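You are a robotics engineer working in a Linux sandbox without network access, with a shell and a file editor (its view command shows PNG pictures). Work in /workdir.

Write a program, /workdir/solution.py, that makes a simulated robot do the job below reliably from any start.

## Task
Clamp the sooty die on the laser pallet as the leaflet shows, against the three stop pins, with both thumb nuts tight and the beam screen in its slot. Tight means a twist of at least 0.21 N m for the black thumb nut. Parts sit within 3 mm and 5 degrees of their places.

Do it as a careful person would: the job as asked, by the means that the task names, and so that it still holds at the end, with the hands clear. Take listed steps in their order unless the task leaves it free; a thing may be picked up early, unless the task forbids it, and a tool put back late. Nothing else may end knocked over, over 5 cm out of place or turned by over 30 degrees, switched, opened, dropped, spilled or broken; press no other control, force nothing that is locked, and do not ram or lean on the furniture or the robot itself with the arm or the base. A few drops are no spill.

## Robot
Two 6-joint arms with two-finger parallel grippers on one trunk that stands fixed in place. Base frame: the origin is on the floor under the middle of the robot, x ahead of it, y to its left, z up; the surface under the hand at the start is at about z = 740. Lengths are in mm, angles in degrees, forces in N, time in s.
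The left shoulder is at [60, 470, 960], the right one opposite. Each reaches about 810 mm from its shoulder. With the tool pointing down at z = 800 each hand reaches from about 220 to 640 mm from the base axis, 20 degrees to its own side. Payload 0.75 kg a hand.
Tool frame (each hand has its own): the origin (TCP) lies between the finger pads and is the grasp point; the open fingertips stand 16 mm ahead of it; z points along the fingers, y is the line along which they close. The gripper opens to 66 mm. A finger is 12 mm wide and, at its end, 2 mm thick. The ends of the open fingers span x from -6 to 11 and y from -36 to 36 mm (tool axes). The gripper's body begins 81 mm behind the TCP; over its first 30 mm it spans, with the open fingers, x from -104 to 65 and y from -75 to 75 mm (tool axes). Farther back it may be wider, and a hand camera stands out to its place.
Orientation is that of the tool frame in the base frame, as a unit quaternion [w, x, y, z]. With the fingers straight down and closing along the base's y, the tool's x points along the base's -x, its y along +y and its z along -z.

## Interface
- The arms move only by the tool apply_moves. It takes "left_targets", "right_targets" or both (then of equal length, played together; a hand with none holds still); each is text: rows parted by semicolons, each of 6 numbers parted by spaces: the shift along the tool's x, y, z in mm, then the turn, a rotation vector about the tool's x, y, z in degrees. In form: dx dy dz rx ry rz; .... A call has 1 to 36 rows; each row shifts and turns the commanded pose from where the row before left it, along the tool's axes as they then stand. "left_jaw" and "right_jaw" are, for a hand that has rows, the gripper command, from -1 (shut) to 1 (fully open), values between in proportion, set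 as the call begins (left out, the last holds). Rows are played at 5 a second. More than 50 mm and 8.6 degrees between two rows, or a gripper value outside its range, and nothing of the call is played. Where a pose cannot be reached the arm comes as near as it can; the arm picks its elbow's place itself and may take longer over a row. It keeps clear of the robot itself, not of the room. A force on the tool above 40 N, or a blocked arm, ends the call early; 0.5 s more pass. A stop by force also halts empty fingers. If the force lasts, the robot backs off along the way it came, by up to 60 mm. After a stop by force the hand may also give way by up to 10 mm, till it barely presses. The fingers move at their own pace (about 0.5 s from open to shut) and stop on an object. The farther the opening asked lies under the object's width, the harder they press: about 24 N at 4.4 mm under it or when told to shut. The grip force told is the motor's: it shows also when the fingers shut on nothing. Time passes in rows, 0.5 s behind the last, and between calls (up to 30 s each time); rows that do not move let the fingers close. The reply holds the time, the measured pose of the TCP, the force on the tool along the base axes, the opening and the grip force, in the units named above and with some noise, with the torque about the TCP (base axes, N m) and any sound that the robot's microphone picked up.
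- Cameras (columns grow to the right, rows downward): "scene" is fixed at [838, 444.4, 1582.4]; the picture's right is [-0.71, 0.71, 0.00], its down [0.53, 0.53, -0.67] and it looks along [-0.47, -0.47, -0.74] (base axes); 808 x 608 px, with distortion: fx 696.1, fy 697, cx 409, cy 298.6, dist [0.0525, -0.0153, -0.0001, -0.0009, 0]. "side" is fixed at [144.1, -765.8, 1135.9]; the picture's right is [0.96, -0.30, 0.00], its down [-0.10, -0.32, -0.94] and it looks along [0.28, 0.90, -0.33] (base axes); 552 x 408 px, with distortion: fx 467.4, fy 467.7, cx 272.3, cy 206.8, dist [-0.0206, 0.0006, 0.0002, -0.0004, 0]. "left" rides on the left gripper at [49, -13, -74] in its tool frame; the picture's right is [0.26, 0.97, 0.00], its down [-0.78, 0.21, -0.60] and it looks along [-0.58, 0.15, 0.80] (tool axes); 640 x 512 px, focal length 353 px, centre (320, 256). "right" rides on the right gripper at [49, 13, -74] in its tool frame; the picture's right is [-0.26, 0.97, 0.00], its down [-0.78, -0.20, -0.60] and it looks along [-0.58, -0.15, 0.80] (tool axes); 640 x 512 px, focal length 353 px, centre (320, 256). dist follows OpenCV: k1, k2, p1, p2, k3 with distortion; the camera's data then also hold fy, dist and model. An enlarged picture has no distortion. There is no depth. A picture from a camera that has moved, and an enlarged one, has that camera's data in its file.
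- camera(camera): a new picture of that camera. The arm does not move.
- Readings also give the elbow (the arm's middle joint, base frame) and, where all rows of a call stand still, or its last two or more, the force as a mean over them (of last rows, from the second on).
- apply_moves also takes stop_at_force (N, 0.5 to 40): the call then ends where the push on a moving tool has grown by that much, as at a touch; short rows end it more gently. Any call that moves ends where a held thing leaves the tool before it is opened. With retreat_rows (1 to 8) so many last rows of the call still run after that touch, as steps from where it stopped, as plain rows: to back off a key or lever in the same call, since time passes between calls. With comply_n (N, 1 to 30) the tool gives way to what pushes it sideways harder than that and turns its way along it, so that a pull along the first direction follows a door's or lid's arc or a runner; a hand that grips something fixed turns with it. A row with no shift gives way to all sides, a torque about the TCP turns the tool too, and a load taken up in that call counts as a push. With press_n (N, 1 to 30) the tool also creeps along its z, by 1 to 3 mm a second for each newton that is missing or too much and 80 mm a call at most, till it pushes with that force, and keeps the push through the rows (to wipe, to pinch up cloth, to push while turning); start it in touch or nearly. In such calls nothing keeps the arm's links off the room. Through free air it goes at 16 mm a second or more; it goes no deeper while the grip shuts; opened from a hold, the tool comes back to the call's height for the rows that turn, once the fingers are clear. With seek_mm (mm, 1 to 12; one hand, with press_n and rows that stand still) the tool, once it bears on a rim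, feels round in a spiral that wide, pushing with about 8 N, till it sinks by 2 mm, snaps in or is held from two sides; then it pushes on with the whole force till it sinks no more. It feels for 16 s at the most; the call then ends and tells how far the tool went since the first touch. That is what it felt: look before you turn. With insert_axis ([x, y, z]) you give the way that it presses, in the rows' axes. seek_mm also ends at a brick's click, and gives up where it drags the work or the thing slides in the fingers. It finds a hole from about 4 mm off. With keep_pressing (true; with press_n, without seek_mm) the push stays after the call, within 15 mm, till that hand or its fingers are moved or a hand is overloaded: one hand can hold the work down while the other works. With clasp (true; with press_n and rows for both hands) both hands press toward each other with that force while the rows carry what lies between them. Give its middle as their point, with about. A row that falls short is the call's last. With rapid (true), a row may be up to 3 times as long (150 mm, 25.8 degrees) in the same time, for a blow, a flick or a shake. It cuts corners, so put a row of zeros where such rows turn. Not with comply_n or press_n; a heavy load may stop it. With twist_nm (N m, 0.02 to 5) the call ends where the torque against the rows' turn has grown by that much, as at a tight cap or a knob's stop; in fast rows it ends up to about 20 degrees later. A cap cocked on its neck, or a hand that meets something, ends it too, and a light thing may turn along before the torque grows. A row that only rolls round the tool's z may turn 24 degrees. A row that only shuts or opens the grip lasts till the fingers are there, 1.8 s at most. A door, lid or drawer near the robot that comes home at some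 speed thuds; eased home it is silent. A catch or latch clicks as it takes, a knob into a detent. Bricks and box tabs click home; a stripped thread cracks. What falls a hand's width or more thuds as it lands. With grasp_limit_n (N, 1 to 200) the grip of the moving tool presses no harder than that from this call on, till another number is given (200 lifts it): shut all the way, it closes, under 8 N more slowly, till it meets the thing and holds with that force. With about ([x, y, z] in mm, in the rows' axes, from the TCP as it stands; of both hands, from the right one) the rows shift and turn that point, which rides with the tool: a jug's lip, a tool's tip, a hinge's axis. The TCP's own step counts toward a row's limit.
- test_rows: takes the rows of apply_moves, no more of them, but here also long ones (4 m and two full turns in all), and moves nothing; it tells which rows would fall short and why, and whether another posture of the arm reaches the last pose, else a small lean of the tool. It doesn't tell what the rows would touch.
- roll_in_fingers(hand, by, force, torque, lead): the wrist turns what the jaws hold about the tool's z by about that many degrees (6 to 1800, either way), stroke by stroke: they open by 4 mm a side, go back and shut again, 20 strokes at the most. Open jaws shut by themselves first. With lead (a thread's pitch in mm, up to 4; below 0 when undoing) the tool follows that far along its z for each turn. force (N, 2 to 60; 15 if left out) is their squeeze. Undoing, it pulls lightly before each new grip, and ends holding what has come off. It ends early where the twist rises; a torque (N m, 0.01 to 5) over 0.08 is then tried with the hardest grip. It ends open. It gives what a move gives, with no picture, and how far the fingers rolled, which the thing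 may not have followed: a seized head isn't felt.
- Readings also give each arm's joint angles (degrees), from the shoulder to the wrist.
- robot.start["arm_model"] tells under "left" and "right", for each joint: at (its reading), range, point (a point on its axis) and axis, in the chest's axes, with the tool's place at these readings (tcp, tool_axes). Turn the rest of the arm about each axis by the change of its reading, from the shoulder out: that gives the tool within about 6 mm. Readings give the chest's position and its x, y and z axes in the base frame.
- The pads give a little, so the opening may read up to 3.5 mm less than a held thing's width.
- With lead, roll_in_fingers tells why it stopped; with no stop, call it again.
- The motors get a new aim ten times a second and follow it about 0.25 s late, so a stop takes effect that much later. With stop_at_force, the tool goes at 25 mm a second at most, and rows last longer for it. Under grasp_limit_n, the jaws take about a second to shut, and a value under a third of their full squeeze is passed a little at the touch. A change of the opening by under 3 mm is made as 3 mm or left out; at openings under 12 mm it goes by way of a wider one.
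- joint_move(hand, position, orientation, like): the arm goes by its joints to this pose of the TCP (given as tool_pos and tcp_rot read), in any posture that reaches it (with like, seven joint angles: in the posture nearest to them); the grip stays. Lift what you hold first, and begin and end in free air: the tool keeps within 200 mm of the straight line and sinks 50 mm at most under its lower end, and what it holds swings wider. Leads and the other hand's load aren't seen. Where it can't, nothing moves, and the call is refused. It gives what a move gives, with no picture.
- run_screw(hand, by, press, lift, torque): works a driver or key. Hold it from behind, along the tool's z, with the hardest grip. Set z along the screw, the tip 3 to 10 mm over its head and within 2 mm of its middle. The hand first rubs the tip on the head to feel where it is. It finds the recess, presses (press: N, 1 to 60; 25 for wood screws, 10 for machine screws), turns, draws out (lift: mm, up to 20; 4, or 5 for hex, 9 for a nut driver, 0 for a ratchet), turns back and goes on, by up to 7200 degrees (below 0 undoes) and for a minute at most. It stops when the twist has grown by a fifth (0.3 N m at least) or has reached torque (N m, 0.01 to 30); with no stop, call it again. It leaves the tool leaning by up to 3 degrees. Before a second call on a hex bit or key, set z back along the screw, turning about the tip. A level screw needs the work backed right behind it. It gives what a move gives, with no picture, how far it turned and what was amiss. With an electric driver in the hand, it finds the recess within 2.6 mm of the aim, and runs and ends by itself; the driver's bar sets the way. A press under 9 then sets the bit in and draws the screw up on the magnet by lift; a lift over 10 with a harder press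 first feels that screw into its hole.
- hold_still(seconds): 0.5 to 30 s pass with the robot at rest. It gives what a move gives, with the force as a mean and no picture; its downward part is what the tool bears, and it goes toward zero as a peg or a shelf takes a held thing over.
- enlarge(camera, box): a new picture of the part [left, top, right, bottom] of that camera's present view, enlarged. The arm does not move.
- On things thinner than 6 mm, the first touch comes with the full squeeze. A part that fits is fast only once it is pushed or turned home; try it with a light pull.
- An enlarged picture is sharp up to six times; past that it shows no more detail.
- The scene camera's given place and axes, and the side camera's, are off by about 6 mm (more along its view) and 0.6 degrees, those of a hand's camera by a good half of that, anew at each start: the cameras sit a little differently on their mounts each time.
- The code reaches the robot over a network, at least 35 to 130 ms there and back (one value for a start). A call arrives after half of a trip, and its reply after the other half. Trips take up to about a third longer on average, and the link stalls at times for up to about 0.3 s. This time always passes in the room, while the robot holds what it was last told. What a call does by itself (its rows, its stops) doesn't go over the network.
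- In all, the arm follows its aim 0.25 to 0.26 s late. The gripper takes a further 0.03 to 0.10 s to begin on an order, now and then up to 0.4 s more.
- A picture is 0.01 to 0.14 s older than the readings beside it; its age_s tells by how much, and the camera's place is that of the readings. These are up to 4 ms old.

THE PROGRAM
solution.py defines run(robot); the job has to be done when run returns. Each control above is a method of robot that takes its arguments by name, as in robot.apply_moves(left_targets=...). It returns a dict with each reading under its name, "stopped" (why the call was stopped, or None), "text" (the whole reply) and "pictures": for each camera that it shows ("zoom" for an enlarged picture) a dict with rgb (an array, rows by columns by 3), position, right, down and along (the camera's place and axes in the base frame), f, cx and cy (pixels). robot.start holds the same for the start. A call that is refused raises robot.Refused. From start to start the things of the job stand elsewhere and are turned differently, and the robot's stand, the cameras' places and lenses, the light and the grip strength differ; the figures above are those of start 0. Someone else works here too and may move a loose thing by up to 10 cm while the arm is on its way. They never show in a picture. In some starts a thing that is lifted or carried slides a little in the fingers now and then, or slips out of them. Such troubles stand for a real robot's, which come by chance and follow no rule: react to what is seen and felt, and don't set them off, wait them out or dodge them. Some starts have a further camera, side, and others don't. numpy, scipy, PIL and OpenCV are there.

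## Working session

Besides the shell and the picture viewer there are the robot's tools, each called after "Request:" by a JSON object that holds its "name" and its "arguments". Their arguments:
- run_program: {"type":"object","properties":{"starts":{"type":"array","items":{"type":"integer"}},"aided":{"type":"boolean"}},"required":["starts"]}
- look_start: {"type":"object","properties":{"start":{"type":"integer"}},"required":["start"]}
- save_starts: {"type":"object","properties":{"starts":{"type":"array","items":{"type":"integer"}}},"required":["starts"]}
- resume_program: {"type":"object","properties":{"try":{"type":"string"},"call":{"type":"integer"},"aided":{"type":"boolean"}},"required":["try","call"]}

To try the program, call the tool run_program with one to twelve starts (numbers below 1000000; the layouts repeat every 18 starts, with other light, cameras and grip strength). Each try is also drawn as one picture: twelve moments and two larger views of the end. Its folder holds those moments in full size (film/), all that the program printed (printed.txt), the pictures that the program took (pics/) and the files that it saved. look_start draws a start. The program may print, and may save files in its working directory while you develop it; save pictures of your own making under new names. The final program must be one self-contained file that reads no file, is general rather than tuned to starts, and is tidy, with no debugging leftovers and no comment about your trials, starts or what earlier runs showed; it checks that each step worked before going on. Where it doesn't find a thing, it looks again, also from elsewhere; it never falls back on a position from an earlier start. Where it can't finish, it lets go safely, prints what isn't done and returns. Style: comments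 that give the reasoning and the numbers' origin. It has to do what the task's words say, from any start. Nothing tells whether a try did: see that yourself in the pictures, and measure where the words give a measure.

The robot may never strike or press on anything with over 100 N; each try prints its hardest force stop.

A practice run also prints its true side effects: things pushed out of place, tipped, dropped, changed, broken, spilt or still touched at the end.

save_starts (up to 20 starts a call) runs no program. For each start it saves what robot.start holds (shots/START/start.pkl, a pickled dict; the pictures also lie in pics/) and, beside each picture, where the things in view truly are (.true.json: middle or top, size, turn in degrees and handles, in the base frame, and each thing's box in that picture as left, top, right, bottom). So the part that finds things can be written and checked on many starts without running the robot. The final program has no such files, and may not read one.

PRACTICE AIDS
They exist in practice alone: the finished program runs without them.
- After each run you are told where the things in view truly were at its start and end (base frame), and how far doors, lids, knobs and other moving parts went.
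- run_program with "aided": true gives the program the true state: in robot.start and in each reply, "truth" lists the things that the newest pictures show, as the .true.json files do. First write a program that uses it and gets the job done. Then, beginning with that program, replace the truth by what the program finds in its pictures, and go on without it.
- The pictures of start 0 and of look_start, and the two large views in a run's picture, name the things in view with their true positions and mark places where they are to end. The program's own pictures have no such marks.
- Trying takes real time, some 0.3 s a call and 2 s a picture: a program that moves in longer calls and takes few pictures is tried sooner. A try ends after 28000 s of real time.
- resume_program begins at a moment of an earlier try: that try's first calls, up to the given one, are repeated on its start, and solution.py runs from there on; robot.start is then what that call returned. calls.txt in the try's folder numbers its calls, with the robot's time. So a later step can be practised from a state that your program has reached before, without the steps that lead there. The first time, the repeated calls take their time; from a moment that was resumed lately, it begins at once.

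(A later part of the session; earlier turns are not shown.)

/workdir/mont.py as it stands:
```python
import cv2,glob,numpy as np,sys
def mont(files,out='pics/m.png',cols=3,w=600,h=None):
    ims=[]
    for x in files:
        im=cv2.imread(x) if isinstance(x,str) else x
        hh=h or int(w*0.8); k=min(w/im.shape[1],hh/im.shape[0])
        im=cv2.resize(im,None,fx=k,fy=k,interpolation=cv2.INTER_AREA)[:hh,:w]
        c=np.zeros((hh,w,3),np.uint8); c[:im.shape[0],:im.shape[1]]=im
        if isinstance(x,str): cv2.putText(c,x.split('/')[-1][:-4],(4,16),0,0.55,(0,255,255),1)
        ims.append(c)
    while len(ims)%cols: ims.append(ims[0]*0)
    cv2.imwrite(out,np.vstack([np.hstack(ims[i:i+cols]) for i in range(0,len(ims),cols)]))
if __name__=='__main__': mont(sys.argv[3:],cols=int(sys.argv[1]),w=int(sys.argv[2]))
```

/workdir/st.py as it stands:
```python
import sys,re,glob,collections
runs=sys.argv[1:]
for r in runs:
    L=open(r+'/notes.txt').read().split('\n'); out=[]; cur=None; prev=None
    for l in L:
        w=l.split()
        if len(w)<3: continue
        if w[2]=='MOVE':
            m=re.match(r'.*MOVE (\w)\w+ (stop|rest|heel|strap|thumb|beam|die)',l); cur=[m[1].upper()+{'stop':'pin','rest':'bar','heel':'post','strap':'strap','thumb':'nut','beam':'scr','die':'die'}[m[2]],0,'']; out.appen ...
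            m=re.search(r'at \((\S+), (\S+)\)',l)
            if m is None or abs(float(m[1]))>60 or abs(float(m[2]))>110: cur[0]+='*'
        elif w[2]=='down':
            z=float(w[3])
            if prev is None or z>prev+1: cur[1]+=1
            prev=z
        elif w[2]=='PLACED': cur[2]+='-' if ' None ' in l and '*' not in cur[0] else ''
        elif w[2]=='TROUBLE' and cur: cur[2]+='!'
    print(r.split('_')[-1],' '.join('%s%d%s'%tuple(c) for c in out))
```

Request:
{"name": "run_program", "arguments": {"starts": [36,37,38,39,40,41,42,43,44,45,46,48]}}

```text
start 36: the program ran to its end; ended at 1707 s after 1109 calls; force stops 0; side effects: none; picture: runs/019_start36/film.png
truly, at the start (base frame, mm): stop pin middle [491.0, 292.0, 771.0], turned -36.0 degrees; stop pin middle [424.0, 274.0, 771.0], turned -54.0 degrees; stop pin middle [462.0, 203.0, 771.0], turned -90.0 degrees; sooty die middle [399.0, -154.0, 761.0], turned 73.0 degrees; rest bar middle [454.0, 337.0, 762.0], turned -117.0 degrees; heel post middle [427.0, 237.0, 779.0], turned -55.0 degrees; strap clamp middle [310.0, -65.0, 766.0], turned -90.0 degrees; rest bar middle [355.0, 389.0, 750.0], turned 165.0 degrees; heel post middle [390.0, 359.0, 767.0], turned 8.0 degrees; strap clamp middle [310.0, -198.0, 766.0], turned -90.0 degrees; beam screen middle [472.0, -198.0, 787.0], turned -90.0 degrees; black thumb nut middle [274.0, 183.0, 759.0], turned -128.0 degrees; black thumb nut middle [325.0, 90.0, 759.0], turned -14.0 degrees; laser pallet middle [424.0, 30.0, 794.0], turned -90.0 degrees; cream kit board middle [382.0, 30.0, 754.0], turned -90.0 degrees; pallet leaflet middle [700.0, -55.0, 873.0], turned -75.0 degrees
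truly, at the end (base frame, mm): stop pin middle [426.0, 82.0, 779.0], turned 56.0 degrees; stop pin middle [459.0, 7.0, 779.0], turned -79.0 degrees; stop pin middle [459.0, 55.0, 779.0], turned 11.0 degrees; sooty die middle [427.0, 32.0, 797.0], turned 89.0 degrees; rest bar middle [425.0, 7.0, 777.0], turned -90.0 degrees; heel post middle [426.0, 130.0, 787.0], turned 15.0 degrees; strap clamp middle [427.0, 103.0, 812.0], turned 90.0 degrees; rest bar middle [425.0, 55.0, 777.0], turned -90.0 degrees; heel post middle [426.0, -69.0, 786.0], turned -112.0 degrees; strap clamp middle [426.0, -41.0, 812.0], turned -88.0 degrees; beam screen middle [478.0, 30.0, 794.0], turned -90.0 degrees; black thumb nut middle [426.0, -39.0, 825.0], turned -120.0 degrees; black thumb nut middle [426.0, 101.0, 825.0], turned -76.0 degrees; blue t-shirt middle [593.0, -471.0, 786.0], its own corners (two of the hem, then the upper outer ends) [[636.0, -373.0, 742.0], [617.0, -405.0, 741.0], [553.0, -374.0, 771.0], [567.0, -375.0, 744.0]], the middle of its top edge [572.0, -530.0, 819.0], 12% lying open
Done: all parts seen in place, both nuts tight.

start 37: the program ran to its end; ended at 1942 s after 1241 calls; force stops 1, the hardest at 40 N; side effects: none; picture: runs/019_start37/film.png
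truly, at the start (base frame, mm): stop pin middle [552.0, 440.0, 759.0], turned 62.0 degrees; stop pin middle [483.0, 396.0, 771.0], turned -93.0 degrees; stop pin middle [461.0, 268.0, 771.0], turned -35.0 degrees; sooty die middle [446.0, -100.0, 761.0], turned 149.0 degrees; rest bar middle [426.0, 309.0, 762.0], turned 175.0 degrees; heel post middle [423.0, 357.0, 779.0], turned 89.0 degrees; strap clamp middle [360.0, -15.0, 766.0], turned -90.0 degrees; rest bar middle [372.0, 378.0, 762.0], turned -118.0 degrees; heel post middle [497.0, 452.0, 767.0], turned 1.0 degrees; strap clamp middle [360.0, -148.0, 766.0], turned -90.0 degrees; beam screen middle [522.0, -148.0, 787.0], turned -90.0 degrees; black thumb nut middle [399.0, 234.0, 759.0], turned -154.0 degrees; black thumb nut middle [337.0, 108.0, 759.0], turned 51.0 degrees; laser pallet middle [474.0, 80.0, 794.0], turned -90.0 degrees; cream kit board middle [432.0, 80.0, 754.0], turned -90.0 degrees; pallet leaflet middle [710.0, 108.0, 873.0], turned -92.0 degrees
truly, at the end (base frame, mm): stop pin middle [508.0, 55.0, 779.0], turned 21.0 degrees; stop pin middle [475.0, 130.0, 779.0], turned -4.0 degrees; stop pin middle [508.0, 103.0, 779.0], turned 134.0 degrees; sooty die middle [475.0, 79.0, 797.0], turned -91.0 degrees; rest bar middle [475.0, 103.0, 777.0], turned 89.0 degrees; heel post middle [476.0, 178.0, 786.0], turned 158.0 degrees; strap clamp middle [476.0, 150.0, 812.0], turned 90.0 degrees; rest bar middle [475.0, 55.0, 777.0], turned -90.0 degrees; heel post middle [475.0, -21.0, 786.0], turned -50.0 degrees; strap clamp middle [474.0, 7.0, 812.0], turned -90.0 degrees; beam screen middle [527.0, 78.0, 794.0], turned -90.0 degrees; black thumb nut middle [475.0, 9.0, 825.0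], turned 91.0 degrees; black thumb nut middle [475.0, 149.0, 825.0], turned 12.0 degrees; blue t-shirt middle [643.0, -421.0, 786.0], its own corners (two of the hem, then the upper outer ends) [[686.0, -323.0, 742.0], [667.0, -355.0, 741.0], [603.0, -324.0, 771.0], [617.0, -325.0, 744.0]], the middle of its top edge [622.0, -480.0, 819.0], 12% lying open
Trouble: the die at (1, 1) on the pallet does not go in
Trouble: the right arm was stopped: stopped in row 36 (right hand): the force on the tool passed its limit at 40 N (the readings are from after the stop); the commanded pose is now the measured one
Trouble: the beam screen lies otherwise than thought
Done: all parts seen in place, both nuts tight.

start 38: the program ran to its end; ended at 2062 s after 1350 calls; force stops 0; side effects: none; picture: runs/019_start38/film.png
truly, at the start (base frame, mm): stop pin middle [503.0, 345.0, 759.0], turned 63.0 degrees; stop pin middle [555.0, 249.0, 759.0], turned 136.0 degrees; stop pin middle [531.0, 133.0, 771.0], turned 6.0 degrees; sooty die middle [439.0, -269.0, 761.0], turned 20.0 degrees; rest bar middle [355.0, 327.0, 746.0], turned 9.0 degrees; heel post middle [547.0, 357.0, 767.0], turned -130.0 degrees; strap clamp middle [360.0, -115.0, 766.0], turned -90.0 degrees; rest bar middle [426.0, 192.0, 762.0], turned 158.0 degrees; heel post middle [453.0, 316.0, 767.0], turned -160.0 degrees; strap clamp middle [360.0, -248.0, 766.0], turned -90.0 degrees; beam screen middle [522.0, -248.0, 787.0], turned -90.0 degrees; black thumb nut middle [316.0, 115.0, 759.0], turned 59.0 degrees; black thumb nut middle [319.0, 4.0, 759.0], turned -96.0 degrees; laser pallet middle [474.0, -20.0, 794.0], turned -90.0 degrees; cream kit board middle [432.0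, -20.0, 754.0], turned -90.0 degrees; pallet leaflet middle [718.0, -126.0, 873.0], turned -98.0 degrees
truly, at the end (base frame, mm): stop pin middle [508.0, 5.0, 779.0], turned 169.0 degrees; stop pin middle [476.0, 32.0, 779.0], turned 46.0 degrees; stop pin middle [508.0, -42.0, 779.0], turned -11.0 degrees; sooty die middle [477.0, -18.0, 797.0], turned 90.0 degrees; rest bar middle [475.0, -43.0, 777.0], turned -90.0 degrees; heel post middle [476.0, 81.0, 787.0], turned -39.0 degrees; strap clamp middle [475.0, -90.0, 812.0], turned -88.0 degrees; rest bar middle [475.0, 5.0, 777.0], turned 90.0 degrees; heel post middle [476.0, -119.0, 786.0], turned 0.0 degrees; strap clamp middle [476.0, 53.0, 812.0], turned 89.0 degrees; beam screen middle [527.0, -19.0, 794.0], turned -90.0 degrees; black thumb nut middle [475.0, -89.0, 825.0], turned -56.0 degrees; black thumb nut middle [475.0, 51.0, 825.0], turned 44.0 degrees; blue t-shirt middle [643.0, -521.0, 786.0], its own corners (two of the hem, then the upper outer ends) [[686.0, -423.0, 742.0], [667.0, -455.0, 741.0], [603.0, -424.0, 771.0], [617.0, -425.0, 744.0]], the middle of its top edge [622.0, -580.0, 819.0], 12% lying open
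Trouble: the stop pin is not where it was
Trouble: the stop pin lies otherwise than thought
Trouble: the rest bar lies otherwise than thought
Done: all parts seen in place, both nuts tight.

start 39: the program ran to its end; ended at 1796 s after 1183 calls; force stops 0; side effects: none; picture: runs/019_start39/film.png
truly, at the start (base frame, mm): stop pin middle [481.0, 463.0, 759.0], turned 59.0 degrees; stop pin middle [442.0, 348.0, 771.0], turned 109.0 degrees; stop pin middle [462.0, 253.0, 771.0], turned -90.0 degrees; sooty die middle [394.0, -148.0, 761.0], turned -90.0 degrees; rest bar middle [368.0, 456.0, 750.0], turned 142.0 degrees; heel post middle [421.0, 458.0, 767.0], turned 159.0 degrees; strap clamp middle [310.0, -15.0, 766.0], turned -90.0 degrees; rest bar middle [370.0, 337.0, 762.0], turned -13.0 degrees; heel post middle [454.0, 291.0, 779.0], turned -37.0 degrees; strap clamp middle [310.0, -148.0, 766.0], turned -90.0 degrees; beam screen middle [472.0, -148.0, 787.0], turned -90.0 degrees; black thumb nut middle [271.0, 218.0, 759.0], turned -18.0 degrees; black thumb nut middle [313.0, 136.0, 759.0], turned 113.0 degrees; laser pallet middle [424.0, 80.0, 794.0], turned -90.0 degrees; cream kit board middle [382.0, 80.0, 754.0], turned -90.0 degrees; pallet leaflet middle [694.0, -20.0, 873.0], turned -99.0 degrees
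truly, at the end (base frame, mm): stop pin middle [424.0, 130.0, 779.0], turned 148.0 degrees; stop pin middle [457.0, 55.0, 779.0], turned -80.0 degrees; stop pin middle [457.0, 103.0, 779.0], turned -89.0 degrees; sooty die middle [425.0, 80.0, 797.0], turned -90.0 degrees; rest bar middle [424.0, 104.0, 777.0], turned 90.0 degrees; heel post middle [425.0, 179.0, 786.0], turned -132.0 degrees; strap clamp middle [425.0, 151.0, 812.0], turned 90.0 degrees; rest bar middle [424.0, 56.0, 777.0], turned -90.0 degrees; heel post middle [424.0, -20.0, 786.0], turned 13.0 degrees; strap clamp middle [424.0, 8.0, 812.0], turned -89.0 degrees; beam screen middle [476.0, 79.0, 794.0], turned -90.0 degrees; black thumb nut middle [424.0, 10.0, 825.0], turned -111.0 degrees; black thumb nut middle [424.0, 150.0, 825.0], turned 53.0 degrees; blue t-shirt middle [593.0, -421.0, 786.0], its own corners (two of the hem, then the upper outer ends) [[636.0, -323.0, 742.0], [618.0, -355.0, 741.0], [554.0, -324.0, 771.0], [568.0, -325.0, 744.0]], the middle of its top edge [572.0, -479.0, 819.0], 12% lying open
Trouble: the rest bar lies otherwise than thought
Trouble: the rest bar lies otherwise than thought
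Trouble: the left arm was stopped: stopped in row 6 (left hand): the held thing left the tool; the commanded pose is now the measured one
Done: all parts seen in place, both nuts tight.

start 40: the program ran to its end; ended at 1850 s after 1174 calls; force stops 0; side effects: none; picture: runs/019_start40/film.png
truly, at the start (base frame, mm): stop pin middle [478.0, 380.0, 771.0], turned 61.0 degrees; stop pin middle [581.0, 343.0, 748.0], turned -93.0 degrees; stop pin middle [546.0, 253.0, 771.0], turned -46.0 degrees; sooty die middle [444.0, -148.0, 761.0], turned -90.0 degrees; rest bar middle [408.0, 356.0, 762.0], turned 38.0 degrees; heel post middle [548.0, 446.0, 767.0], turned 66.0 degrees; strap clamp middle [360.0, -15.0, 766.0], turned -90.0 degrees; rest bar middle [388.0, 308.0, 762.0], turned -80.0 degrees; heel post middle [505.0, 463.0, 767.0], turned -28.0 degrees; strap clamp middle [360.0, -148.0, 766.0], turned -90.0 degrees; beam screen middle [522.0, -148.0, 787.0], turned -90.0 degrees; black thumb nut middle [346.0, 228.0, 759.0], turned -122.0 degrees; black thumb nut middle [371.0, 161.0, 759.0], turned -132.0 degrees; cream kit board middle [432.0, 80.0, 754.0], turned -90.0 degrees; laser pallet middle [474.0, 80.0, 794.0], turned -90.0 degrees
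truly, at the end (base frame, mm): stop pin middle [508.0, 55.0, 779.0], turned 168.0 degrees; stop pin middle [476.0, 130.0, 779.0], turned -124.0 degrees; stop pin middle [508.0, 103.0, 779.0], turned -86.0 degrees; sooty die middle [476.0, 80.0, 797.0], turned 89.0 degrees; rest bar middle [474.0, 55.0, 777.0], turned -90.0 degrees; heel post middle [476.0, 179.0, 786.0], turned 135.0 degrees; strap clamp middle [475.0, 150.0, 812.0], turned 90.0 degrees; rest bar middle [475.0, 103.0, 777.0], turned -90.0 degrees; heel post middle [474.0, -21.0, 786.0], turned 102.0 degrees; strap clamp middle [474.0, 7.0, 812.0], turned -90.0 degrees; beam screen middle [527.0, 78.0, 794.0], turned -90.0 degrees; black thumb nut middle [475.0, 9.0, 825.0], turned 128.0 degrees; black thumb nut middle [475.0, 149.0, 825.0], turned 135.0 degrees; blue t-shirt middle [643.0, -421.0, 786.0], its own corners (two of the hem, then the upper outer ends) [[686.0, -323.0, 742.0], [668.0, -355.0, 741.0], [604.0, -324.0, 771.0], [618.0, -325.0, 744.0]], the middle of its top edge [622.0, -479.0, 819.0], 12% lying open
Done: all parts seen in place, both nuts tight.

start 41: the program ran to its end; ended at 1730 s after 1134 calls; force stops 0; side effects: none; picture: runs/019_start41/film.png
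truly, at the start (base frame, mm): stop pin middle [412.0, 391.0, 771.0], turned 115.0 degrees; stop pin middle [431.0, 329.0, 771.0], turned 105.0 degrees; stop pin middle [479.0, 248.0, 771.0], turned 59.0 degrees; sooty die middle [394.0, -148.0, 761.0], turned -90.0 degrees; rest bar middle [521.0, 335.0, 750.0], turned 145.0 degrees; heel post middle [440.0, 377.0, 779.0], turned -172.0 degrees; strap clamp middle [310.0, -15.0, 766.0], turned -90.0 degrees; rest bar middle [469.0, 427.0, 750.0], turned -26.0 degrees; heel post middle [378.0, 431.0, 767.0], turned -103.0 degrees; strap clamp middle [310.0, -148.0, 766.0], turned -90.0 degrees; beam screen middle [472.0, -148.0, 787.0], turned -90.0 degrees; black thumb nut middle [277.0, 194.0, 759.0], turned 42.0 degrees; black thumb nut middle [329.0, 116.0, 759.0], turned 25.0 degrees; laser pallet middle [424.0, 80.0, 794.0], turned -90.0 degrees; cream kit board middle [382.0, 80.0, 754.0], turned -90.0 degrees
truly, at the end (base frame, mm): stop pin middle [456.0, 103.0, 779.0], turned 115.0 degrees; stop pin middle [423.0, 131.0, 779.0], turned -166.0 degrees; stop pin middle [456.0, 55.0, 779.0], turned -140.0 degrees; sooty die middle [423.0, 80.0, 797.0], turned 90.0 degrees; rest bar middle [423.0, 104.0, 777.0], turned -90.0 degrees; heel post middle [423.0, -20.0, 786.0], turned -12.0 degrees; strap clamp middle [424.0, 151.0, 812.0], turned 90.0 degrees; rest bar middle [423.0, 56.0, 777.0], turned -90.0 degrees; heel post middle [424.0, 179.0, 786.0], turned -33.0 degrees; strap clamp middle [423.0, 8.0, 812.0], turned -89.0 degrees; beam screen middle [475.0, 79.0, 794.0], turned -90.0 degrees; black thumb nut middle [423.0, 150.0, 825.0], turned -3.0 degrees; black thumb nut middle [423.0, 10.0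, 825.0], turned -169.0 degrees; blue t-shirt middle [593.0, -421.0, 786.0], its own corners (two of the hem, then the upper outer ends) [[636.0, -323.0, 742.0], [617.0, -355.0, 741.0], [553.0, -324.0, 771.0], [567.0, -325.0, 744.0]], the middle of its top edge [572.0, -480.0, 819.0], 12% lying open; laser pallet middle [423.0, 80.0, 794.0], turned -90.0 degrees; cream kit board middle [382.0, 80.0, 754.0], turned -90.0 degrees
Trouble: the left arm was stopped: stopped in row 4 (left hand): the held thing left the tool; the commanded pose is now the measured one
Done: all parts seen in place, both nuts tight.

start 42: the program ran to its end; ended at 820 s after 486 calls; force stops 0; side effects: none; picture: runs/019_start42/film.png
truly, at the start (base frame, mm): stop pin middle [547.0, 381.0, 771.0], turned 70.0 degrees; stop pin middle [546.0, 331.0, 771.0], turned -168.0 degrees; stop pin middle [512.0, 253.0, 771.0], turned -90.0 degrees; sooty die middle [475.0, -213.0, 761.0], turned 82.0 degrees; rest bar middle [413.0, 346.0, 762.0], turned -11.0 degrees; heel post middle [445.0, 426.0, 767.0], turned 31.0 degrees; strap clamp middle [360.0, -15.0, 766.0], turned -90.0 degrees; rest bar middle [470.0, 376.0, 762.0], turned -11.0 degrees; heel post middle [503.0, 446.0, 767.0], turned -107.0 degrees; strap clamp middle [360.0, -148.0, 766.0], turned -90.0 degrees; beam screen middle [522.0, -148.0, 787.0], turned -90.0 degrees; black thumb nut middle [368.0, 196.0, 759.0], turned 135.0 degrees; black thumb nut middle [330.0, 90.0, 759.0], turned -15.0 degrees; laser pallet middle [474.0, 80.0, 794.0], turned -90.0 degrees; cream kit board middle [432.0, 80.0, 754.0], turned -90.0 degrees; pallet leaflet middle [703.0, 137.0, 873.0], turned -86.0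 degrees
truly, at the end (base frame, mm): stop pin middle [475.0, 130.0, 779.0], turned 150.0 degrees; stop pin middle [506.0, 56.0, 779.0], turned -168.0 degrees; stop pin middle [507.0, 104.0, 779.0], turned 90.0 degrees; sooty die middle [475.0, -213.0, 761.0], turned 82.0 degrees; rest bar middle [349.0, -81.0, 762.0], turned -119.0 degrees; heel post middle [445.0, 426.0, 767.0], turned 31.0 degrees; strap clamp middle [360.0, -15.0, 766.0], turned -90.0 degrees; rest bar middle [435.0, 240.0, 762.0], turned 30.0 degrees; heel post middle [503.0, 446.0, 767.0], turned -107.0 degrees; strap clamp middle [360.0, -148.0, 766.0], turned -90.0 degrees; beam screen middle [522.0, -148.0, 787.0], turned -90.0 degrees; black thumb nut middle [368.0, 196.0, 759.0], turned 135.0 degrees; black thumb nut middle [330.0, 90.0, 759.0], turned -15.0 degrees; blue t-shirt middle [643.0, -421.0, 786.0], its own corners (two of the hem, then the upper outer ends) [[686.0, -323.0, 742.0], [668.0, -355.0, 741.0], [604.0, -324.0, 771.0], [618.0, -325.0, 744.0]], the middle of its top edge [622.0, -479.0, 819.0], 12% lying open
Trouble: the rest bar is not seen in the fingers
Trouble: the rest bar is not seen in the fingers
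Trouble: the rest bar is not seen in the fingers
Trouble: the rest bar is not seen in the fingers
Trouble: the rest bar is not seen in the fingers
Trouble: the rest bar is not seen in the fingers
Trouble: the rest bar is not seen in the fingers
Trouble: the rest bar is not seen in the fingers
Trouble: the rest bar is not seen in the fingers
Trouble: the rest bar is not seen in the fingers
Giving up: the rest bar at (0, 24) on the pallet keeps going wrong
Not done: the rest bar at (0, 24) on the pallet is not in place; the rest bar at (0, -24) on the pallet is not in place; the die at (1, 1) on the pallet is not in place; the heel post at (0, 100) on the pallet is not in place; the heel post at (0, -100) on the pallet is not in place; the strap clamp at (0, 72) on the pallet is not in place; the strap clamp at (0, -72) on the pallet is not in place; the thumb nut at (0, 70) on the pallet is not in place; the thumb nut at (0, -70) on the pallet is not in place; the beam screen at (52, 0) on the pallet is not in place; a thumb nut is not tight; a thumb nut is not tight

start 43: the program ran to its end; ended at 1889 s after 1164 calls; force stops 0; side effects: none; picture: runs/019_start43/film.png
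truly, at the start (base frame, mm): stop pin middle [544.0, 408.0, 759.0], turned 21.0 degrees; stop pin middle [504.0, 363.0, 759.0], turned -100.0 degrees; stop pin middle [526.0, 207.0, 771.0], turned -118.0 degrees; sooty die middle [444.0, -198.0, 761.0], turned -90.0 degrees; rest bar middle [443.0, 382.0, 750.0], turned 180.0 degrees; heel post middle [379.0, 298.0, 779.0], turned 0.0 degrees; strap clamp middle [360.0, -65.0, 766.0], turned -90.0 degrees; rest bar middle [416.0, 251.0, 762.0], turned -173.0 degrees; heel post middle [481.0, 258.0, 779.0], turned 75.0 degrees; strap clamp middle [360.0, -198.0, 766.0], turned -90.0 degrees; beam screen middle [522.0, -198.0, 787.0], turned -90.0 degrees; black thumb nut middle [376.0, 137.0, 759.0], turned -101.0 degrees; black thumb nut middle [281.0, 80.0, 747.0], turned 73.0 degrees; cream kit board middle [432.0, 30.0, 754.0], turned -90.0 degrees; laser pallet middle [474.0, 30.0, 794.0], turned -90.0 degrees
truly, at the end (base frame, mm): stop pin middle [507.0, 53.0, 779.0], turned 34.0 degrees; stop pin middle [475.0, 80.0, 779.0], turned -12.0 degrees; stop pin middle [507.0, 5.0, 779.0], turned 136.0 degrees; sooty die middle [475.0, 30.0, 797.0], turned -91.0 degrees; rest bar middle [474.0, 54.0, 777.0], turned -90.0 degrees; heel post middle [475.0, 129.0, 786.0], turned 70.0 degrees; strap clamp middle [475.0, 101.0, 812.0], turned 90.0 degrees; rest bar middle [474.0, 6.0, 777.0], turned 90.0 degrees; heel post middle [474.0, -71.0, 786.0], turned -25.0 degrees; strap clamp middle [474.0, -43.0, 812.0], turned -89.0 degrees; beam screen middle [526.0, 29.0, 794.0], turned -90.0 degrees; black thumb nut middle [475.0, 99.0, 825.0], turned -81.0 degrees; black thumb nut middle [474.0, -40.0, 825.0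], turned -52.0 degrees; blue t-shirt middle [643.0, -471.0, 786.0], its own corners (two of the hem, then the upper outer ends) [[686.0, -373.0, 742.0], [667.0, -405.0, 741.0], [603.0, -374.0, 771.0], [617.0, -375.0, 744.0]], the middle of its top edge [622.0, -530.0, 819.0], 12% lying open
Trouble: the rest bar lies otherwise than thought
Done: all parts seen in place, both nuts tight.

start 44: the program ran to its end; ended at 1659 s after 1098 calls; force stops 0; side effects: none; picture: runs/019_start44/film.png
truly, at the start (base frame, mm): stop pin middle [521.0, 453.0, 759.0], turned -17.0 degrees; stop pin middle [486.0, 436.0, 771.0], turned 122.0 degrees; stop pin middle [462.0, 303.0, 771.0], turned -90.0 degrees; sooty die middle [394.0, -98.0, 761.0], turned -90.0 degrees; rest bar middle [359.0, 459.0, 759.0], turned 162.0 degrees; heel post middle [319.0, 369.0, 779.0], turned 121.0 degrees; strap clamp middle [310.0, 35.0, 766.0], turned -90.0 degrees; rest bar middle [434.0, 325.0, 762.0], turned 3.0 degrees; heel post middle [365.0, 341.0, 779.0], turned -90.0 degrees; strap clamp middle [310.0, -98.0, 766.0], turned -90.0 degrees; beam screen middle [472.0, -98.0, 787.0], turned -90.0 degrees; black thumb nut middle [270.0, 210.0, 759.0], turned 123.0 degrees; black thumb nut middle [292.0, 117.0, 759.0], turned -32.0 degrees; laser pallet middle [424.0, 130.0, 794.0], turned -90.0 degrees; cream kit board middle [382.0, 130.0, 754.0], turned -90.0 degrees; pallet leaflet middle [660.0, 27.0, 873.0], turned -88.0 degrees
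truly, at the end (base frame, mm): stop pin middle [458.0, 105.0, 779.0], turned -13.0 degrees; stop pin middle [425.0, 180.0, 779.0], turned -148.0 degrees; stop pin middle [458.0, 153.0, 779.0], turned -90.0 degrees; sooty die middle [425.0, 130.0, 797.0], turned 90.0 degrees; rest bar middle [425.0, 153.0, 777.0], turned 90.0 degrees; heel post middle [425.0, 229.0, 786.0], turned -168.0 degrees; strap clamp middle [426.0, 201.0, 812.0], turned 90.0 degrees; rest bar middle [425.0, 105.0, 777.0], turned -90.0 degrees; heel post middle [425.0, 29.0, 786.0], turned 11.0 degrees; strap clamp middle [425.0, 57.0, 812.0], turned -89.0 degrees; beam screen middle [477.0, 130.0, 794.0], turned -90.0 degrees; black thumb nut middle [425.0, 59.0, 825.0], turned 41.0 degrees; black thumb nut middle [425.0, 199.0, 825.0], turned -82.0 degrees; blue t-shirt middle [593.0, -371.0, 786.0], its own corners (two of the hem, then the upper outer ends) [[636.0, -273.0, 742.0], [618.0, -305.0, 741.0], [554.0, -274.0, 771.0], [568.0, -275.0, 744.0]], the middle of its top edge [572.0, -429.0, 819.0], 12% lying open; cream kit board middle [383.0, 130.0, 754.0], turned -90.0 degrees; laser pallet middle [425.0, 129.0, 794.0], turned -90.0 degrees
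Done: all parts seen in place, both nuts tight.

start 45: the program ran to its end; ended at 1688 s after 1028 calls; force stops 0; side effects: none; picture: runs/019_start45/film.png
truly, at the start (base frame, mm): stop pin middle [448.0, 349.0, 771.0], turned -75.0 degrees; stop pin middle [495.0, 263.0, 771.0], turned 134.0 degrees; stop pin middle [462.0, 203.0, 771.0], turned -90.0 degrees; sooty die middle [392.0, -274.0, 761.0], turned -88.0 degrees; rest bar middle [429.0, 403.0, 750.0], turned 145.0 degrees; heel post middle [349.0, 278.0, 779.0], turned -76.0 degrees; strap clamp middle [310.0, -65.0, 766.0], turned -90.0 degrees; rest bar middle [371.0, 397.0, 750.0], turned -55.0 degrees; heel post middle [394.0, 314.0, 779.0], turned 29.0 degrees; strap clamp middle [310.0, -198.0, 766.0], turned -90.0 degrees; beam screen middle [472.0, -198.0, 787.0], turned -90.0 degrees; black thumb nut middle [332.0, 149.0, 759.0], turned -77.0 degrees; black thumb nut middle [325.0, 29.0, 759.0], turned -136.0 degrees; laser pallet middle [424.0, 30.0, 794.0], turned -90.0 degrees; cream kit board middle [382.0, 30.0, 754.0], turned -90.0 degrees; blue t-shirt middle [593.0, -471.0, 786.0], its own corners (two of the hem, then the upper outer ends) [[636.0, -373.0, 742.0], [618.0, -405.0, 741.0], [554.0, -374.0, 771.0], [568.0, -375.0, 744.0]], the middle of its top edge [572.0, -529.0, 819.0], 12% lying open
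truly, at the end (base frame, mm): stop pin middle [456.0, 53.0, 779.0], turned 92.0 degrees; stop pin middle [423.0, 81.0, 779.0], turned -156.0 degrees; stop pin middle [455.0, 6.0, 779.0], turned 130.0 degrees; sooty die middle [423.0, 30.0, 797.0], turned -91.0 degrees; rest bar middle [422.0, 6.0, 777.0], turned 90.0 degrees; heel post middle [423.0, 130.0, 787.0], turned -6.0 degrees; strap clamp middle [423.0, 102.0, 812.0], turned 90.0 degrees; rest bar middle [423.0, 54.0, 777.0], turned -91.0 degrees; heel post middle [422.0, -70.0, 787.0], turned 89.0 degrees; strap clamp middle [422.0, -42.0, 812.0], turned -89.0 degrees; beam screen middle [475.0, 29.0, 794.0], turned 90.0 degrees; black thumb nut middle [423.0, 100.0, 825.0], turned -120.0 degrees; black thumb nut middle [422.0, -40.0, 825.0], turned 5.0 degrees; blue t-shirt middle [593.0, -471.0, 786.0], its own corners (two of the hem, then the upper outer ends) [[636.0, -373.0, 742.0], [618.0, -405.0, 741.0], [554.0, -374.0, 771.0], [568.0, -375.0, 744.0]], the middle of its top edge [572.0, -529.0, 819.0], 12% lying open
Done: all parts seen in place, both nuts tight.

start 46: the program ran to its end; ended at 2156 s after 1336 calls; force stops 0; side effects: none; picture: runs/019_start46/film.png
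truly, at the start (base frame, mm): stop pin middle [562.0, 357.0, 759.0], turned 13.0 degrees; stop pin middle [500.0, 331.0, 771.0], turned -147.0 degrees; stop pin middle [582.0, 257.0, 748.0], turned -91.0 degrees; sooty die middle [418.0, -100.0, 761.0], turned 90.0 degrees; rest bar middle [466.0, 376.0, 762.0], turned -167.0 degrees; heel post middle [531.0, 459.0, 767.0], turned -46.0 degrees; strap clamp middle [360.0, -15.0, 766.0], turned -90.0 degrees; rest bar middle [388.0, 392.0, 762.0], turned 0.0 degrees; heel post middle [363.0, 283.0, 779.0], turned -157.0 degrees; strap clamp middle [360.0, -148.0, 766.0], turned -90.0 degrees; beam screen middle [522.0, -148.0, 787.0], turned -90.0 degrees; black thumb nut middle [325.0, 235.0, 759.0], turned 109.0 degrees; black thumb nut middle [360.0, 95.0, 759.0], turned -90.0 degrees; laser pallet middle [474.0, 80.0, 794.0], turned -90.0 degrees; cream kit board middle [432.0, 80.0, 754.0], turned -90.0 degrees
truly, at the end (base frame, mm): stop pin middle [506.0, 57.0, 779.0], turned 131.0 degrees; stop pin middle [507.0, 104.0, 779.0], turned -169.0 degrees; stop pin middle [474.0, 132.0, 779.0], turned -124.0 degrees; sooty die middle [474.0, 80.0, 797.0], turned 89.0 degrees; rest bar middle [473.0, 105.0, 777.0], turned 90.0 degrees; heel post middle [474.0, 181.0, 786.0], turned 23.0 degrees; strap clamp middle [474.0, 152.0, 812.0], turned 89.0 degrees; rest bar middle [473.0, 57.0, 777.0], turned -90.0 degrees; heel post middle [473.0, -19.0, 786.0], turned -87.0 degrees; strap clamp middle [473.0, 9.0, 812.0], turned -89.0 degrees; beam screen middle [525.0, 80.0, 794.0], turned -90.0 degrees; black thumb nut middle [473.0, 11.0, 825.0], turned -67.0 degrees; black thumb nut middle [474.0, 151.0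, 825.0], turned 90.0 degrees; blue t-shirt middle [643.0, -421.0, 786.0], its own corners (two of the hem, then the upper outer ends) [[686.0, -323.0, 742.0], [667.0, -355.0, 741.0], [603.0, -324.0, 771.0], [617.0, -325.0, 744.0]], the middle of its top edge [622.0, -480.0, 819.0], 12% lying open
Trouble: the rest bar lies otherwise than thought
Trouble: the rest bar lies otherwise than thought
Trouble: the rest bar lies otherwise than thought
Trouble: the rest bar lies otherwise than thought
Trouble: the rest bar lies otherwise than thought
Trouble: the thumb nut is not where it was
Done: all parts seen in place, both nuts tight.

start 48: the program ran to its end; ended at 2199 s after 1352 calls; force stops 0; side effects: none; picture: runs/019_start48/film.png
truly, at the start (base frame, mm): stop pin middle [562.0, 315.0, 771.0], turned -90.0 degrees; stop pin middle [639.0, 259.0, 748.0], turned 86.0 degrees; stop pin middle [512.0, 175.0, 771.0], turned -69.0 degrees; sooty die middle [496.0, -249.0, 761.0], turned 146.0 degrees; rest bar middle [514.0, 239.0, 762.0], turned 174.0 degrees; heel post middle [605.0, 350.0, 767.0], turned -29.0 degrees; strap clamp middle [410.0, -65.0, 766.0], turned -90.0 degrees; rest bar middle [435.0, 364.0, 758.0], turned -27.0 degrees; heel post middle [478.0, 334.0, 779.0], turned 132.0 degrees; strap clamp middle [410.0, -198.0, 766.0], turned -90.0 degrees; beam screen middle [572.0, -198.0, 787.0], turned -90.0 degrees; black thumb nut middle [410.0, 115.0, 759.0], turned -90.0 degrees; black thumb nut middle [367.0, 26.0, 759.0], turned -173.0 degrees; cream kit board middle [482.0, 30.0, 754.0], turned -90.0 degrees; laser pallet middle [524.0, 30.0, 794.0], turned -90.0 degrees
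truly, at the end (base frame, mm): stop pin middle [557.0, 54.0, 779.0], turned -1.0 degrees; stop pin middle [524.0, 81.0, 779.0], turned 78.0 degrees; stop pin middle [556.0, 6.0, 779.0], turned -140.0 degrees; sooty die middle [525.0, 31.0, 797.0], turned 90.0 degrees; rest bar middle [523.0, 7.0, 777.0], turned -90.0 degrees; heel post middle [524.0, -69.0, 786.0], turned -69.0 degrees; strap clamp middle [525.0, 102.0, 812.0], turned 91.0 degrees; rest bar middle [523.0, 55.0, 777.0], turned -90.0 degrees; heel post middle [524.0, 130.0, 787.0], turned 2.0 degrees; strap clamp middle [524.0, -41.0, 812.0], turned -89.0 degrees; beam screen middle [576.0, 31.0, 794.0], turned -90.0 degrees; black thumb nut middle [524.0, -39.0, 825.0], turned 160.0 degrees; black thumb nut middle [524.0, 101.0, 825.0], turned 0.0 degrees
Done: all parts seen in place, both nuts tight.
```

```bash
cd /workdir; grep -E "MOVE|PLACED|TROUBLE|GIVE|measure|fit |shut|snap|CHECK" runs/019_start42/notes.txt | sed -n '/CHECKPOINT/,$p' | awk '$1>370' | cut -c1-230 | head -90
```

```text
  381   45 snap 17 wide
  392   46 snap 18 cand
  419   50 snap 19 cand
  427   50 snap 20 wide
  440   52 snap 21 cand
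  454   53 MOVE left stop pin 0.22 the stop pin at (32, 24) on the pallet [ 38.9  173.06  -1.  ] [  24.85   48.51   67.17    1.85   73.98 -150.27] [ 43.12  53.93  54.87 -12.62  66.77  53.4 ]
  474   55 fit stop pin 0.96 301 [-1.05 -0.21 -0.17  0.06  0.26 -0.  ] [ 37.85 172.85  -1.17]
  477   55 fit stop pin 0.96 301 [-1.06 -0.22 -0.18  0.07  0.27  0.  ] [ 37.84 172.84  -1.18]
  477   55 measure stop pin 0.96 301 [-1.05 -0.21 -0.17  0.06  0.26 -0.  ] [ 37.85 172.85  -1.17]
  478   55 snap 22 stop pin
  485   56 fit stop pin 0.92 295 [ 0.24  0.   -0.12  0.02  0.2  -0.  ] [ 38.09 172.85  -1.12]
  487   56 fit stop pin 0.92 295 [ 0.23  0.   -0.12  0.02  0.21 -0.  ] [ 38.08 172.85  -1.12]
  487   56 measure stop pin 0.92 295 [ 0.24  0.   -0.12  0.02  0.2  -0.  ] [ 38.09 172.85  -1.12]
  487   57 snap 23 stop pin
  492   57 shut 14.60 [ 4.83 -1.99  0.92]
  509   58 fit stop pin 0.82 134 [ 0.54 -0.65  0.08 -0.62 -0.31 -0.13] [33.48 24.28 38.1 ]
  510   58 fit stop pin 0.82 133 [ 0.58 -0.63  0.03 -0.61 -0.3  -0.01] [33.52 24.3  38.04]
  511   58 fit stop pin 0.82 133 [ 0.59 -0.63  0.03 -0.61 -0.3  -0.01] [33.52 24.3  38.04]
  511   58 measure stop pin 0.82 134 [ 0.54 -0.65  0.08 -0.62 -0.31 -0.13] [33.48 24.28 38.1 ]
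  511   58 snap 24 stop pin
  540   60 fit stop pin 0.93 245 [ 0.66 -0.2  -0.15  0.24 -0.4  -0.  ] [32.98 23.92  6.85]
  541   60 fit stop pin 0.93 245 [ 0.7  -0.19 -0.2   0.26 -0.47 -0.  ] [33.02 23.93  6.8 ]
  541   60 measure stop pin 0.93 245 [ 0.66 -0.2  -0.15  0.24 -0.4  -0.  ] [32.98 23.92  6.85]
  541   60 snap 25 stop pin
  541   60 PLACED stop pin the stop pin at (32, 24) on the pallet [ 0.68 -0.08 -0.15  0.3  -0.36  0.  ]
  541   60 CHECKPOINT 105 218.40
  542   61 MOVE left stop pin 0.89 the stop pin at (32, -24) on the pallet [ 72.32 251.16  -1.  ] [ 15.26  34.62  96.54   6.54  31.4  -25.92] [ 45.61  51.51  61.48 -10.69  49.36  16.36]
  551   62 fit stop pin 0.90 325 [-0.1  -0.31 -0.32  0.03  0.15  0.  ] [ 72.22 250.86  -1.32]
  552   62 fit stop pin 0.90 324 [-0.08 -0.31 -0.35  0.03  0.16  0.  ] [ 72.23 250.85  -1.35]
  552   62 measure stop pin 0.90 325 [-0.1  -0.31 -0.32  0.03  0.15  0.  ] [ 72.22 250.86  -1.32]
  552   62 snap 26 stop pin
  558   63 fit stop pin 0.89 316 [ 0.36 -0.44 -0.35 -0.01  0.18  0.  ] [ 72.57 250.42  -1.35]
  559   63 fit stop pin 0.89 315 [ 0.37 -0.44 -0.37 -0.01  0.19  0.  ] [ 72.59 250.42  -1.37]
  559   63 measure stop pin 0.89 316 [ 0.36 -0.44 -0.35 -0.01  0.18  0.  ] [ 72.57 250.42  -1.35]
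  559   63 snap 27 stop pin
  560   63 shut 14.60 [ 3.24 -1.35 -0.31]
  571   64 fit stop pin 0.82 143 [-0.08  0.47  0.25 -0.69  0.3  -0.02] [ 33.61 -23.09  37.52]
  572   65 fit stop pin 0.82 142 [-0.11  0.46  0.28 -0.69  0.28 -0.01] [ 33.58 -23.08  37.56]
  573   65 fit stop pin 0.82 142 [-0.13  0.46  0.3  -0.68  0.27 -0.02] [ 33.57 -23.08  37.57]
  573   65 measure stop pin 0.82 143 [-0.08  0.47  0.25 -0.69  0.3  -0.02] [ 33.61 -23.09  37.52]
  573   65 snap 28 stop pin
  598   66 fit stop pin 0.87 245 [ 0.53 -0.51 -0.31 -0.16 -0.57 -0.  ] [ 32.5  -24.7    6.69]
  599   66 fit stop pin 0.87 244 [ 0.64 -0.5  -0.4  -0.17 -0.73  0.  ] [ 32.61 -24.75   6.6 ]
  599   66 measure stop pin 0.87 245 [ 0.53 -0.51 -0.31 -0.16 -0.57 -0.  ] [ 32.5  -24.7    6.69]
  599   66 snap 29 stop pin
  599   66 PLACED stop pin the stop pin at (32, -24) on the pallet [ 0.2  -0.7  -0.31 -0.42 -0.41  0.  ]
  599   66 CHECKPOINT 138 267.80
  599   67 MOVE left stop pin 0.00 the stop pin at (0, 50) on the pallet [ 73.36 301.29  -1.  ] [11.64 42.36 78.54 -4.09 60.53 18.8 ] [ 40.25  48.4   65.18  -3.82  67.86 127.27]
  606   67 fit stop pin 0.93 270 [-0.37 -0.08  1.12  0.18 -0.   -0.  ] [ 73.   301.22   0.12]
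  606   68 fit stop pin 0.92 269 [-0.4  -0.1   1.27  0.21 -0.03 -0.  ] [ 72.96 301.2    0.27]
  606   68 measure stop pin 0.93 270 [-0.37 -0.08  1.12  0.18 -0.   -0.  ] [ 73.   301.22   0.12]
  606   68 snap 30 stop pin
  611   68 fit stop pin 0.89 301 [-0.08  0.19  1.19  0.13  0.04 -0.  ] [ 72.91 301.4    0.19]
  611   69 fit stop pin 0.89 301 [-0.1   0.17  1.24  0.14  0.03 -0.  ] [ 72.89 301.39   0.24]
  611   69 measure stop pin 0.89 301 [-0.08  0.19  1.19  0.13  0.04 -0.  ] [ 72.91 301.4    0.19]
  611   69 snap 31 stop pin
  612   69 shut 14.60 [-1.27  0.55 -0.18]
  623   69 fit stop pin 0.82 155 [ 0.09  0.31  0.36 -0.63 -0.16  0.01] [ 0.44 49.65 37.75]
  624   70 fit stop pin 0.83 157 [ 0.05  0.28  0.45 -0.64 -0.18  0.  ] [ 0.47 49.6  37.84]
  625   70 fit stop pin 0.83 157 [ 0.05  0.28  0.46 -0.64 -0.18  0.01] [ 0.48 49.6  37.84]
  625   70 measure stop pin 0.82 155 [ 0.09  0.31  0.36 -0.63 -0.16  0.01] [ 0.44 49.65 37.75]
  625   70 snap 32 stop pin
  644   71 fit stop pin 0.84 158 [ 0.07  0.07  0.14  0.94 -0.4   0.03] [ 0.87 50.22 37.18]
  644   71 fit stop pin 0.84 158 [ 0.06  0.06  0.17  0.95 -0.42 -0.01] [ 0.87 50.21 37.22]
  645   71 fit stop pin 0.84 159 [ 0.06  0.06  0.17  0.96 -0.42 -0.01] [ 0.87 50.21 37.22]
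  645   71 measure stop pin 0.84 158 [ 0.07  0.07  0.14  0.94 -0.4   0.03] [ 0.87 50.22 37.18]
  645   71 snap 33 stop pin
  670   72 fit stop pin 0.95 237 [-0.39 -0.39  0.37 -0.04  0.09 -0.  ] [ 0.39 49.91  7.37]
  670   72 fit stop pin 0.95 237 [-0.43 -0.4   0.43 -0.06  0.15  0.  ] [ 0.41 49.88  7.43]
  670   72 measure stop pin 0.95 237 [-0.39 -0.39  0.37 -0.04  0.09 -0.  ] [ 0.39 49.91  7.37]
  670   72 snap 34 stop pin
  670   72 PLACED stop pin the stop pin at (0, 50) on the pallet [ 0.39 -0.39  0.37 -0.09 -0.04  0.  ]
  670   72 CHECKPOINT 184 330.80
  670   73 MOVE left rest bar 1.95 the rest bar at (0, 24) on the pallet [ -3.32 296.28  -9.62] [ 20.91  32.65 100.21 -16.91  50.9  105.81] [ 46.26  45.34  71.9  -12.49  57.51  47.67]
  678   73 fit rest bar 0.83 176 [ 0.41  0.52 -0.62 -0.53  0.08 -0.46] [ -3.76 296.78 -10.24]
  678   73 fit rest bar 0.83 177 [ 0.52  0.54 -0.79 -0.53 -0.05 -0.49] [ -3.76 296.9  -10.41]
  678   73 measure rest bar 0.83 176 [ 0.41  0.52 -0.62 -0.53  0.08 -0.46] [ -3.76 296.78 -10.24]
  678   73 snap 35 rest bar
  683   74 fit rest bar 0.91 198 [-1.28 -0.41  0.66  0.06  0.22  0.23] [ -3.61 295.45  -8.96]
  683   74 fit rest bar 0.87 188 [ 0.16  0.02 -0.74 -0.33 -0.97 -0.28] [ -3.75 296.95 -10.36]
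  683   74 measure rest bar 0.91 198 [-1.28 -0.41  0.66  0.06  0.22  0.23] [ -3.61 295.45  -8.96]
  683   74 snap 36 rest bar
  685   74 shut 11.20 [ 2.85 -0.66 -0.4 ]
  693   75 fit rest bar 0.80 20 [ 0.18 -0.08  0.11 -0.12  0.05 -0.15] [ 0.84 25.06 41.86]
  693   75 fit rest bar 1.00 24 [ 0.68  0.19  0.59  0.48 -1.83 -0.07] [ 1.33 25.33 42.33]
  694   75 fit rest bar 1.00 24 [ 0.59  0.16  0.77  0.59 -1.92 -0.03] [ 1.24 25.3  42.51]
  694   75 measure rest bar 1.00 24 [ 0.59  0.16  0.77  0.59 -1.92 -0.03] [ 1.24 25.3  42.51]
  694   75 snap 37 rest bar
  694   75 TROUBLE the rest bar is not seen in the fingers
  698   75 MOVE left rest bar 1.30 the rest bar at (0, 24) on the pallet [ 0.37 24.83 41.2 ] [ 46.09  42.1   70.57 -12.04  62.08  46.99] [ 46.15  45.39  71.79 -12.42  57.58  47.55]
```

```bash
cd /workdir && python st.py runs/019_start* | cut -c1-250
```

```text
start36 Lpin1 Lpin1 Lpin1 Lbar1 Lbar1 Rdie1- Ldie1- Ldie1 Lpost1 Lpost1 Lstrap1 Rstrap1 Lnut1 Lnut1 Rscr1
start37 Lpin1 Lpin1 Lpin1 Lbar2 Lbar1 Rdie6! Rdie*0! Rdie*1 Rdie1 Lpost1 Lpost1 Lstrap1 Rstrap1 Lnut1 Lnut1 Rscr0! Rscr1
start38 Lpin1 Lpin0! Lpin1 Lpin*0! Lpin2 Lbar1 Lbar*0! Lpost*1 Lbar*1 Lbar*1 Rbar1 Rdie1- Rdie1- Rdie1- Rdie1 Lpost1 Rpost1 Rstrap1 Rstrap1 Lnut1 Rnut1 Rscr2
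start39 Lpin1 Lpin1 Lpin1 Lbar1 Lbar1- Lbar0! Lbar0! Lbar0! Rdie*1 Ldie1 Lpost1 Lpost1 Lstrap1 Rstrap1 Lnut1 Lnut1 Rscr2
start40 Lpin1 Lpin1 Lpin*1 Lpin1 Lbar1 Lbar1 Rdie*1 Ldie1 Lpost1 Lpost1 Lstrap2 Rstrap1 Lnut1 Lnut1 Rscr1
start41 Lpin2 Lpin1 Lpin1 Lbar1 Lbar1 Rdie*1 Rdie1 Lpost1 Lpost1 Lstrap1 Rstrap1 Lnut0! Lnut1 Lnut1 Rscr1
start42 Lpin1 Lpin1 Lpin2 Lbar0! Lbar0! Lbar*1 Lbar0! Lbar*1 Lbar0! Lbar*1 Lbar0! Lbar*1 Lbar0! Lbar*1 Lbar0! Lbar*1 Lbar0! Lbar*1 Lbar0! Lbar*1 Lbar0! Lbar*1
start43 Lpin1 Lpin1 Lpin1 Lbar1 Lbar0! Lbar1 Rdie*1 Ldie1 Lpost2 Lpost2 Lstrap1 Rstrap1 Lnut1 Rnut*1 Lnut1 Rscr1
start44 Lpin1 Lpin2 Lpin1 Lbar1 Lbar1 Rdie*1 Ldie1- Ldie1 Lpost1 Lpost1 Lstrap1 Lstrap1 Lnut1 Lnut1 Lscr1
start45 Lpin1 Lpin1 Lpin1 Lbar1 Lbar1 Rdie1 Lpost1 Lpost1 Lstrap1 Rstrap1 Lnut1 Rnut1 Rscr1
start46 Lpin2 Lbar*1 Lpost*1 Lpin1 Lpin*1 Lpin2 Lbar0! Lbar1 Lbar0! Lbar0! Lbar0! Lbar0! Lbar1 Rdie*1 Ldie1 Lpost2 Lpost1 Lstrap1 Rstrap1 Lnut1 Lnut0! Lnut1 Rscr1
start48 Lpin1 Lpin1 Lpin*1 Lpin1 Lbar1 Lbar1 Rdie*1 Ldie1- Ldie1 Lpost1 Lpost*1 Rpost1 Rstrap*1 Lstrap1 Rstrap1 Lnut1 Rnut1 Rscr*0 Lscr1
```

```bash
cd /workdir && grep -E "MOVE|PLACED|TROUBLE|GIVE|measure|shut|snap" runs/019_start42/notes.txt | awk '$1>693' | grep -B2 TROUBLE | cut -c1-200 | head -50; ls runs/019_start42/s03[6-9]* runs/019_start42/s04*; python mont.py 3 500 runs/019_start42/s03[5-8]* runs/019_start42/s04[3-4]*
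```

```text
  694   75 measure rest bar 1.00 24 [ 0.59  0.16  0.77  0.59 -1.92 -0.03] [ 1.24 25.3  42.51]
  694   75 snap 37 rest bar
  694   75 TROUBLE the rest bar is not seen in the fingers
--
  704   76 measure rest bar 1.00 24 [ 0.59  0.13  0.75  0.58 -1.91 -0.09] [-0.62 24.19 43.07]
  704   76 snap 38 rest bar
  704   76 TROUBLE the rest bar is not seen in the fingers
--
  764   83 measure rest bar 1.00 23 [ 1.28 -0.03 -0.7   0.76 -1.74 -0.01] [ 2.28 24.05 41.56]
  764   83 snap 43 rest bar
  764   83 TROUBLE the rest bar is not seen in the fingers
--
  825   90 measure rest bar 1.00 24 [-0.14  0.31  0.39  0.54 -1.59  0.16] [-0.8  26.2  41.64]
  825   90 snap 48 rest bar
  825   90 TROUBLE the rest bar is not seen in the fingers
--
  892   97 measure rest bar 1.00 37 [ 0.14  0.2  -0.09  0.27 -1.77  0.36] [ 0.54 24.46 41.24]
  892   97 snap 53 rest bar
  892   97 TROUBLE the rest bar is not seen in the fingers
--
  961  107 measure rest bar 1.00 39 [ 0.86  0.43 -0.74  0.66 -1.65  0.56] [-1.33 22.46 39.12]
  961  107 snap 58 rest bar
  961  107 TROUBLE the rest bar is not seen in the fingers
--
 1023  116 measure rest bar 1.00 24 [ 0.18 -0.08 -0.36 -0.01 -1.12  0.  ] [ 0.36 24.24 43.62]
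 1023  116 snap 63 rest bar
 1023  116 TROUBLE the rest bar is not seen in the fingers
--
 1086  125 measure rest bar 1.00 22 [-0.04 -0.35 -0.48 -0.78  2.15 -0.12] [ 0.79 23.55 42.76]
 1086  125 snap 68 rest bar
 1086  125 TROUBLE the rest bar is not seen in the fingers
--
 1162  135 measure rest bar 1.00 25 [ 0.    0.34  1.66  0.28 -2.46  0.16] [ 0.08 24.28 43.97]
 1162  135 snap 73 rest bar
 1162  135 TROUBLE the rest bar is not seen in the fingers
--
 1229  144 measure rest bar 1.00 24 [ 1.37 -0.07 -1.07  0.74 -1.41  0.13] [-0.94 23.54 41.42]
 1229  144 snap 78 rest bar
 1229  144 TROUBLE the rest bar is not seen in the fingers
runs/019_start42/s036_rest_bar.jpg
runs/019_start42/s037_rest_bar.jpg
runs/019_start42/s038_rest_bar.jpg
runs/019_start42/s039_rest_bar.jpg
runs/019_start42/s040_rest_bar.jpg
runs/019_start42/s041_rest_bar.jpg
runs/019_start42/s042_rest_bar.jpg
runs/019_start42/s043_rest_bar.jpg
runs/019_start42/s044_rest_bar.jpg
runs/019_start42/s045_rest_bar.jpg
runs/019_start42/s046_rest_bar.jpg
runs/019_start42/s047_rest_bar.jpg
runs/019_start42/s048_rest_bar.jpg
runs/019_start42/s049_rest_bar.jpg
```

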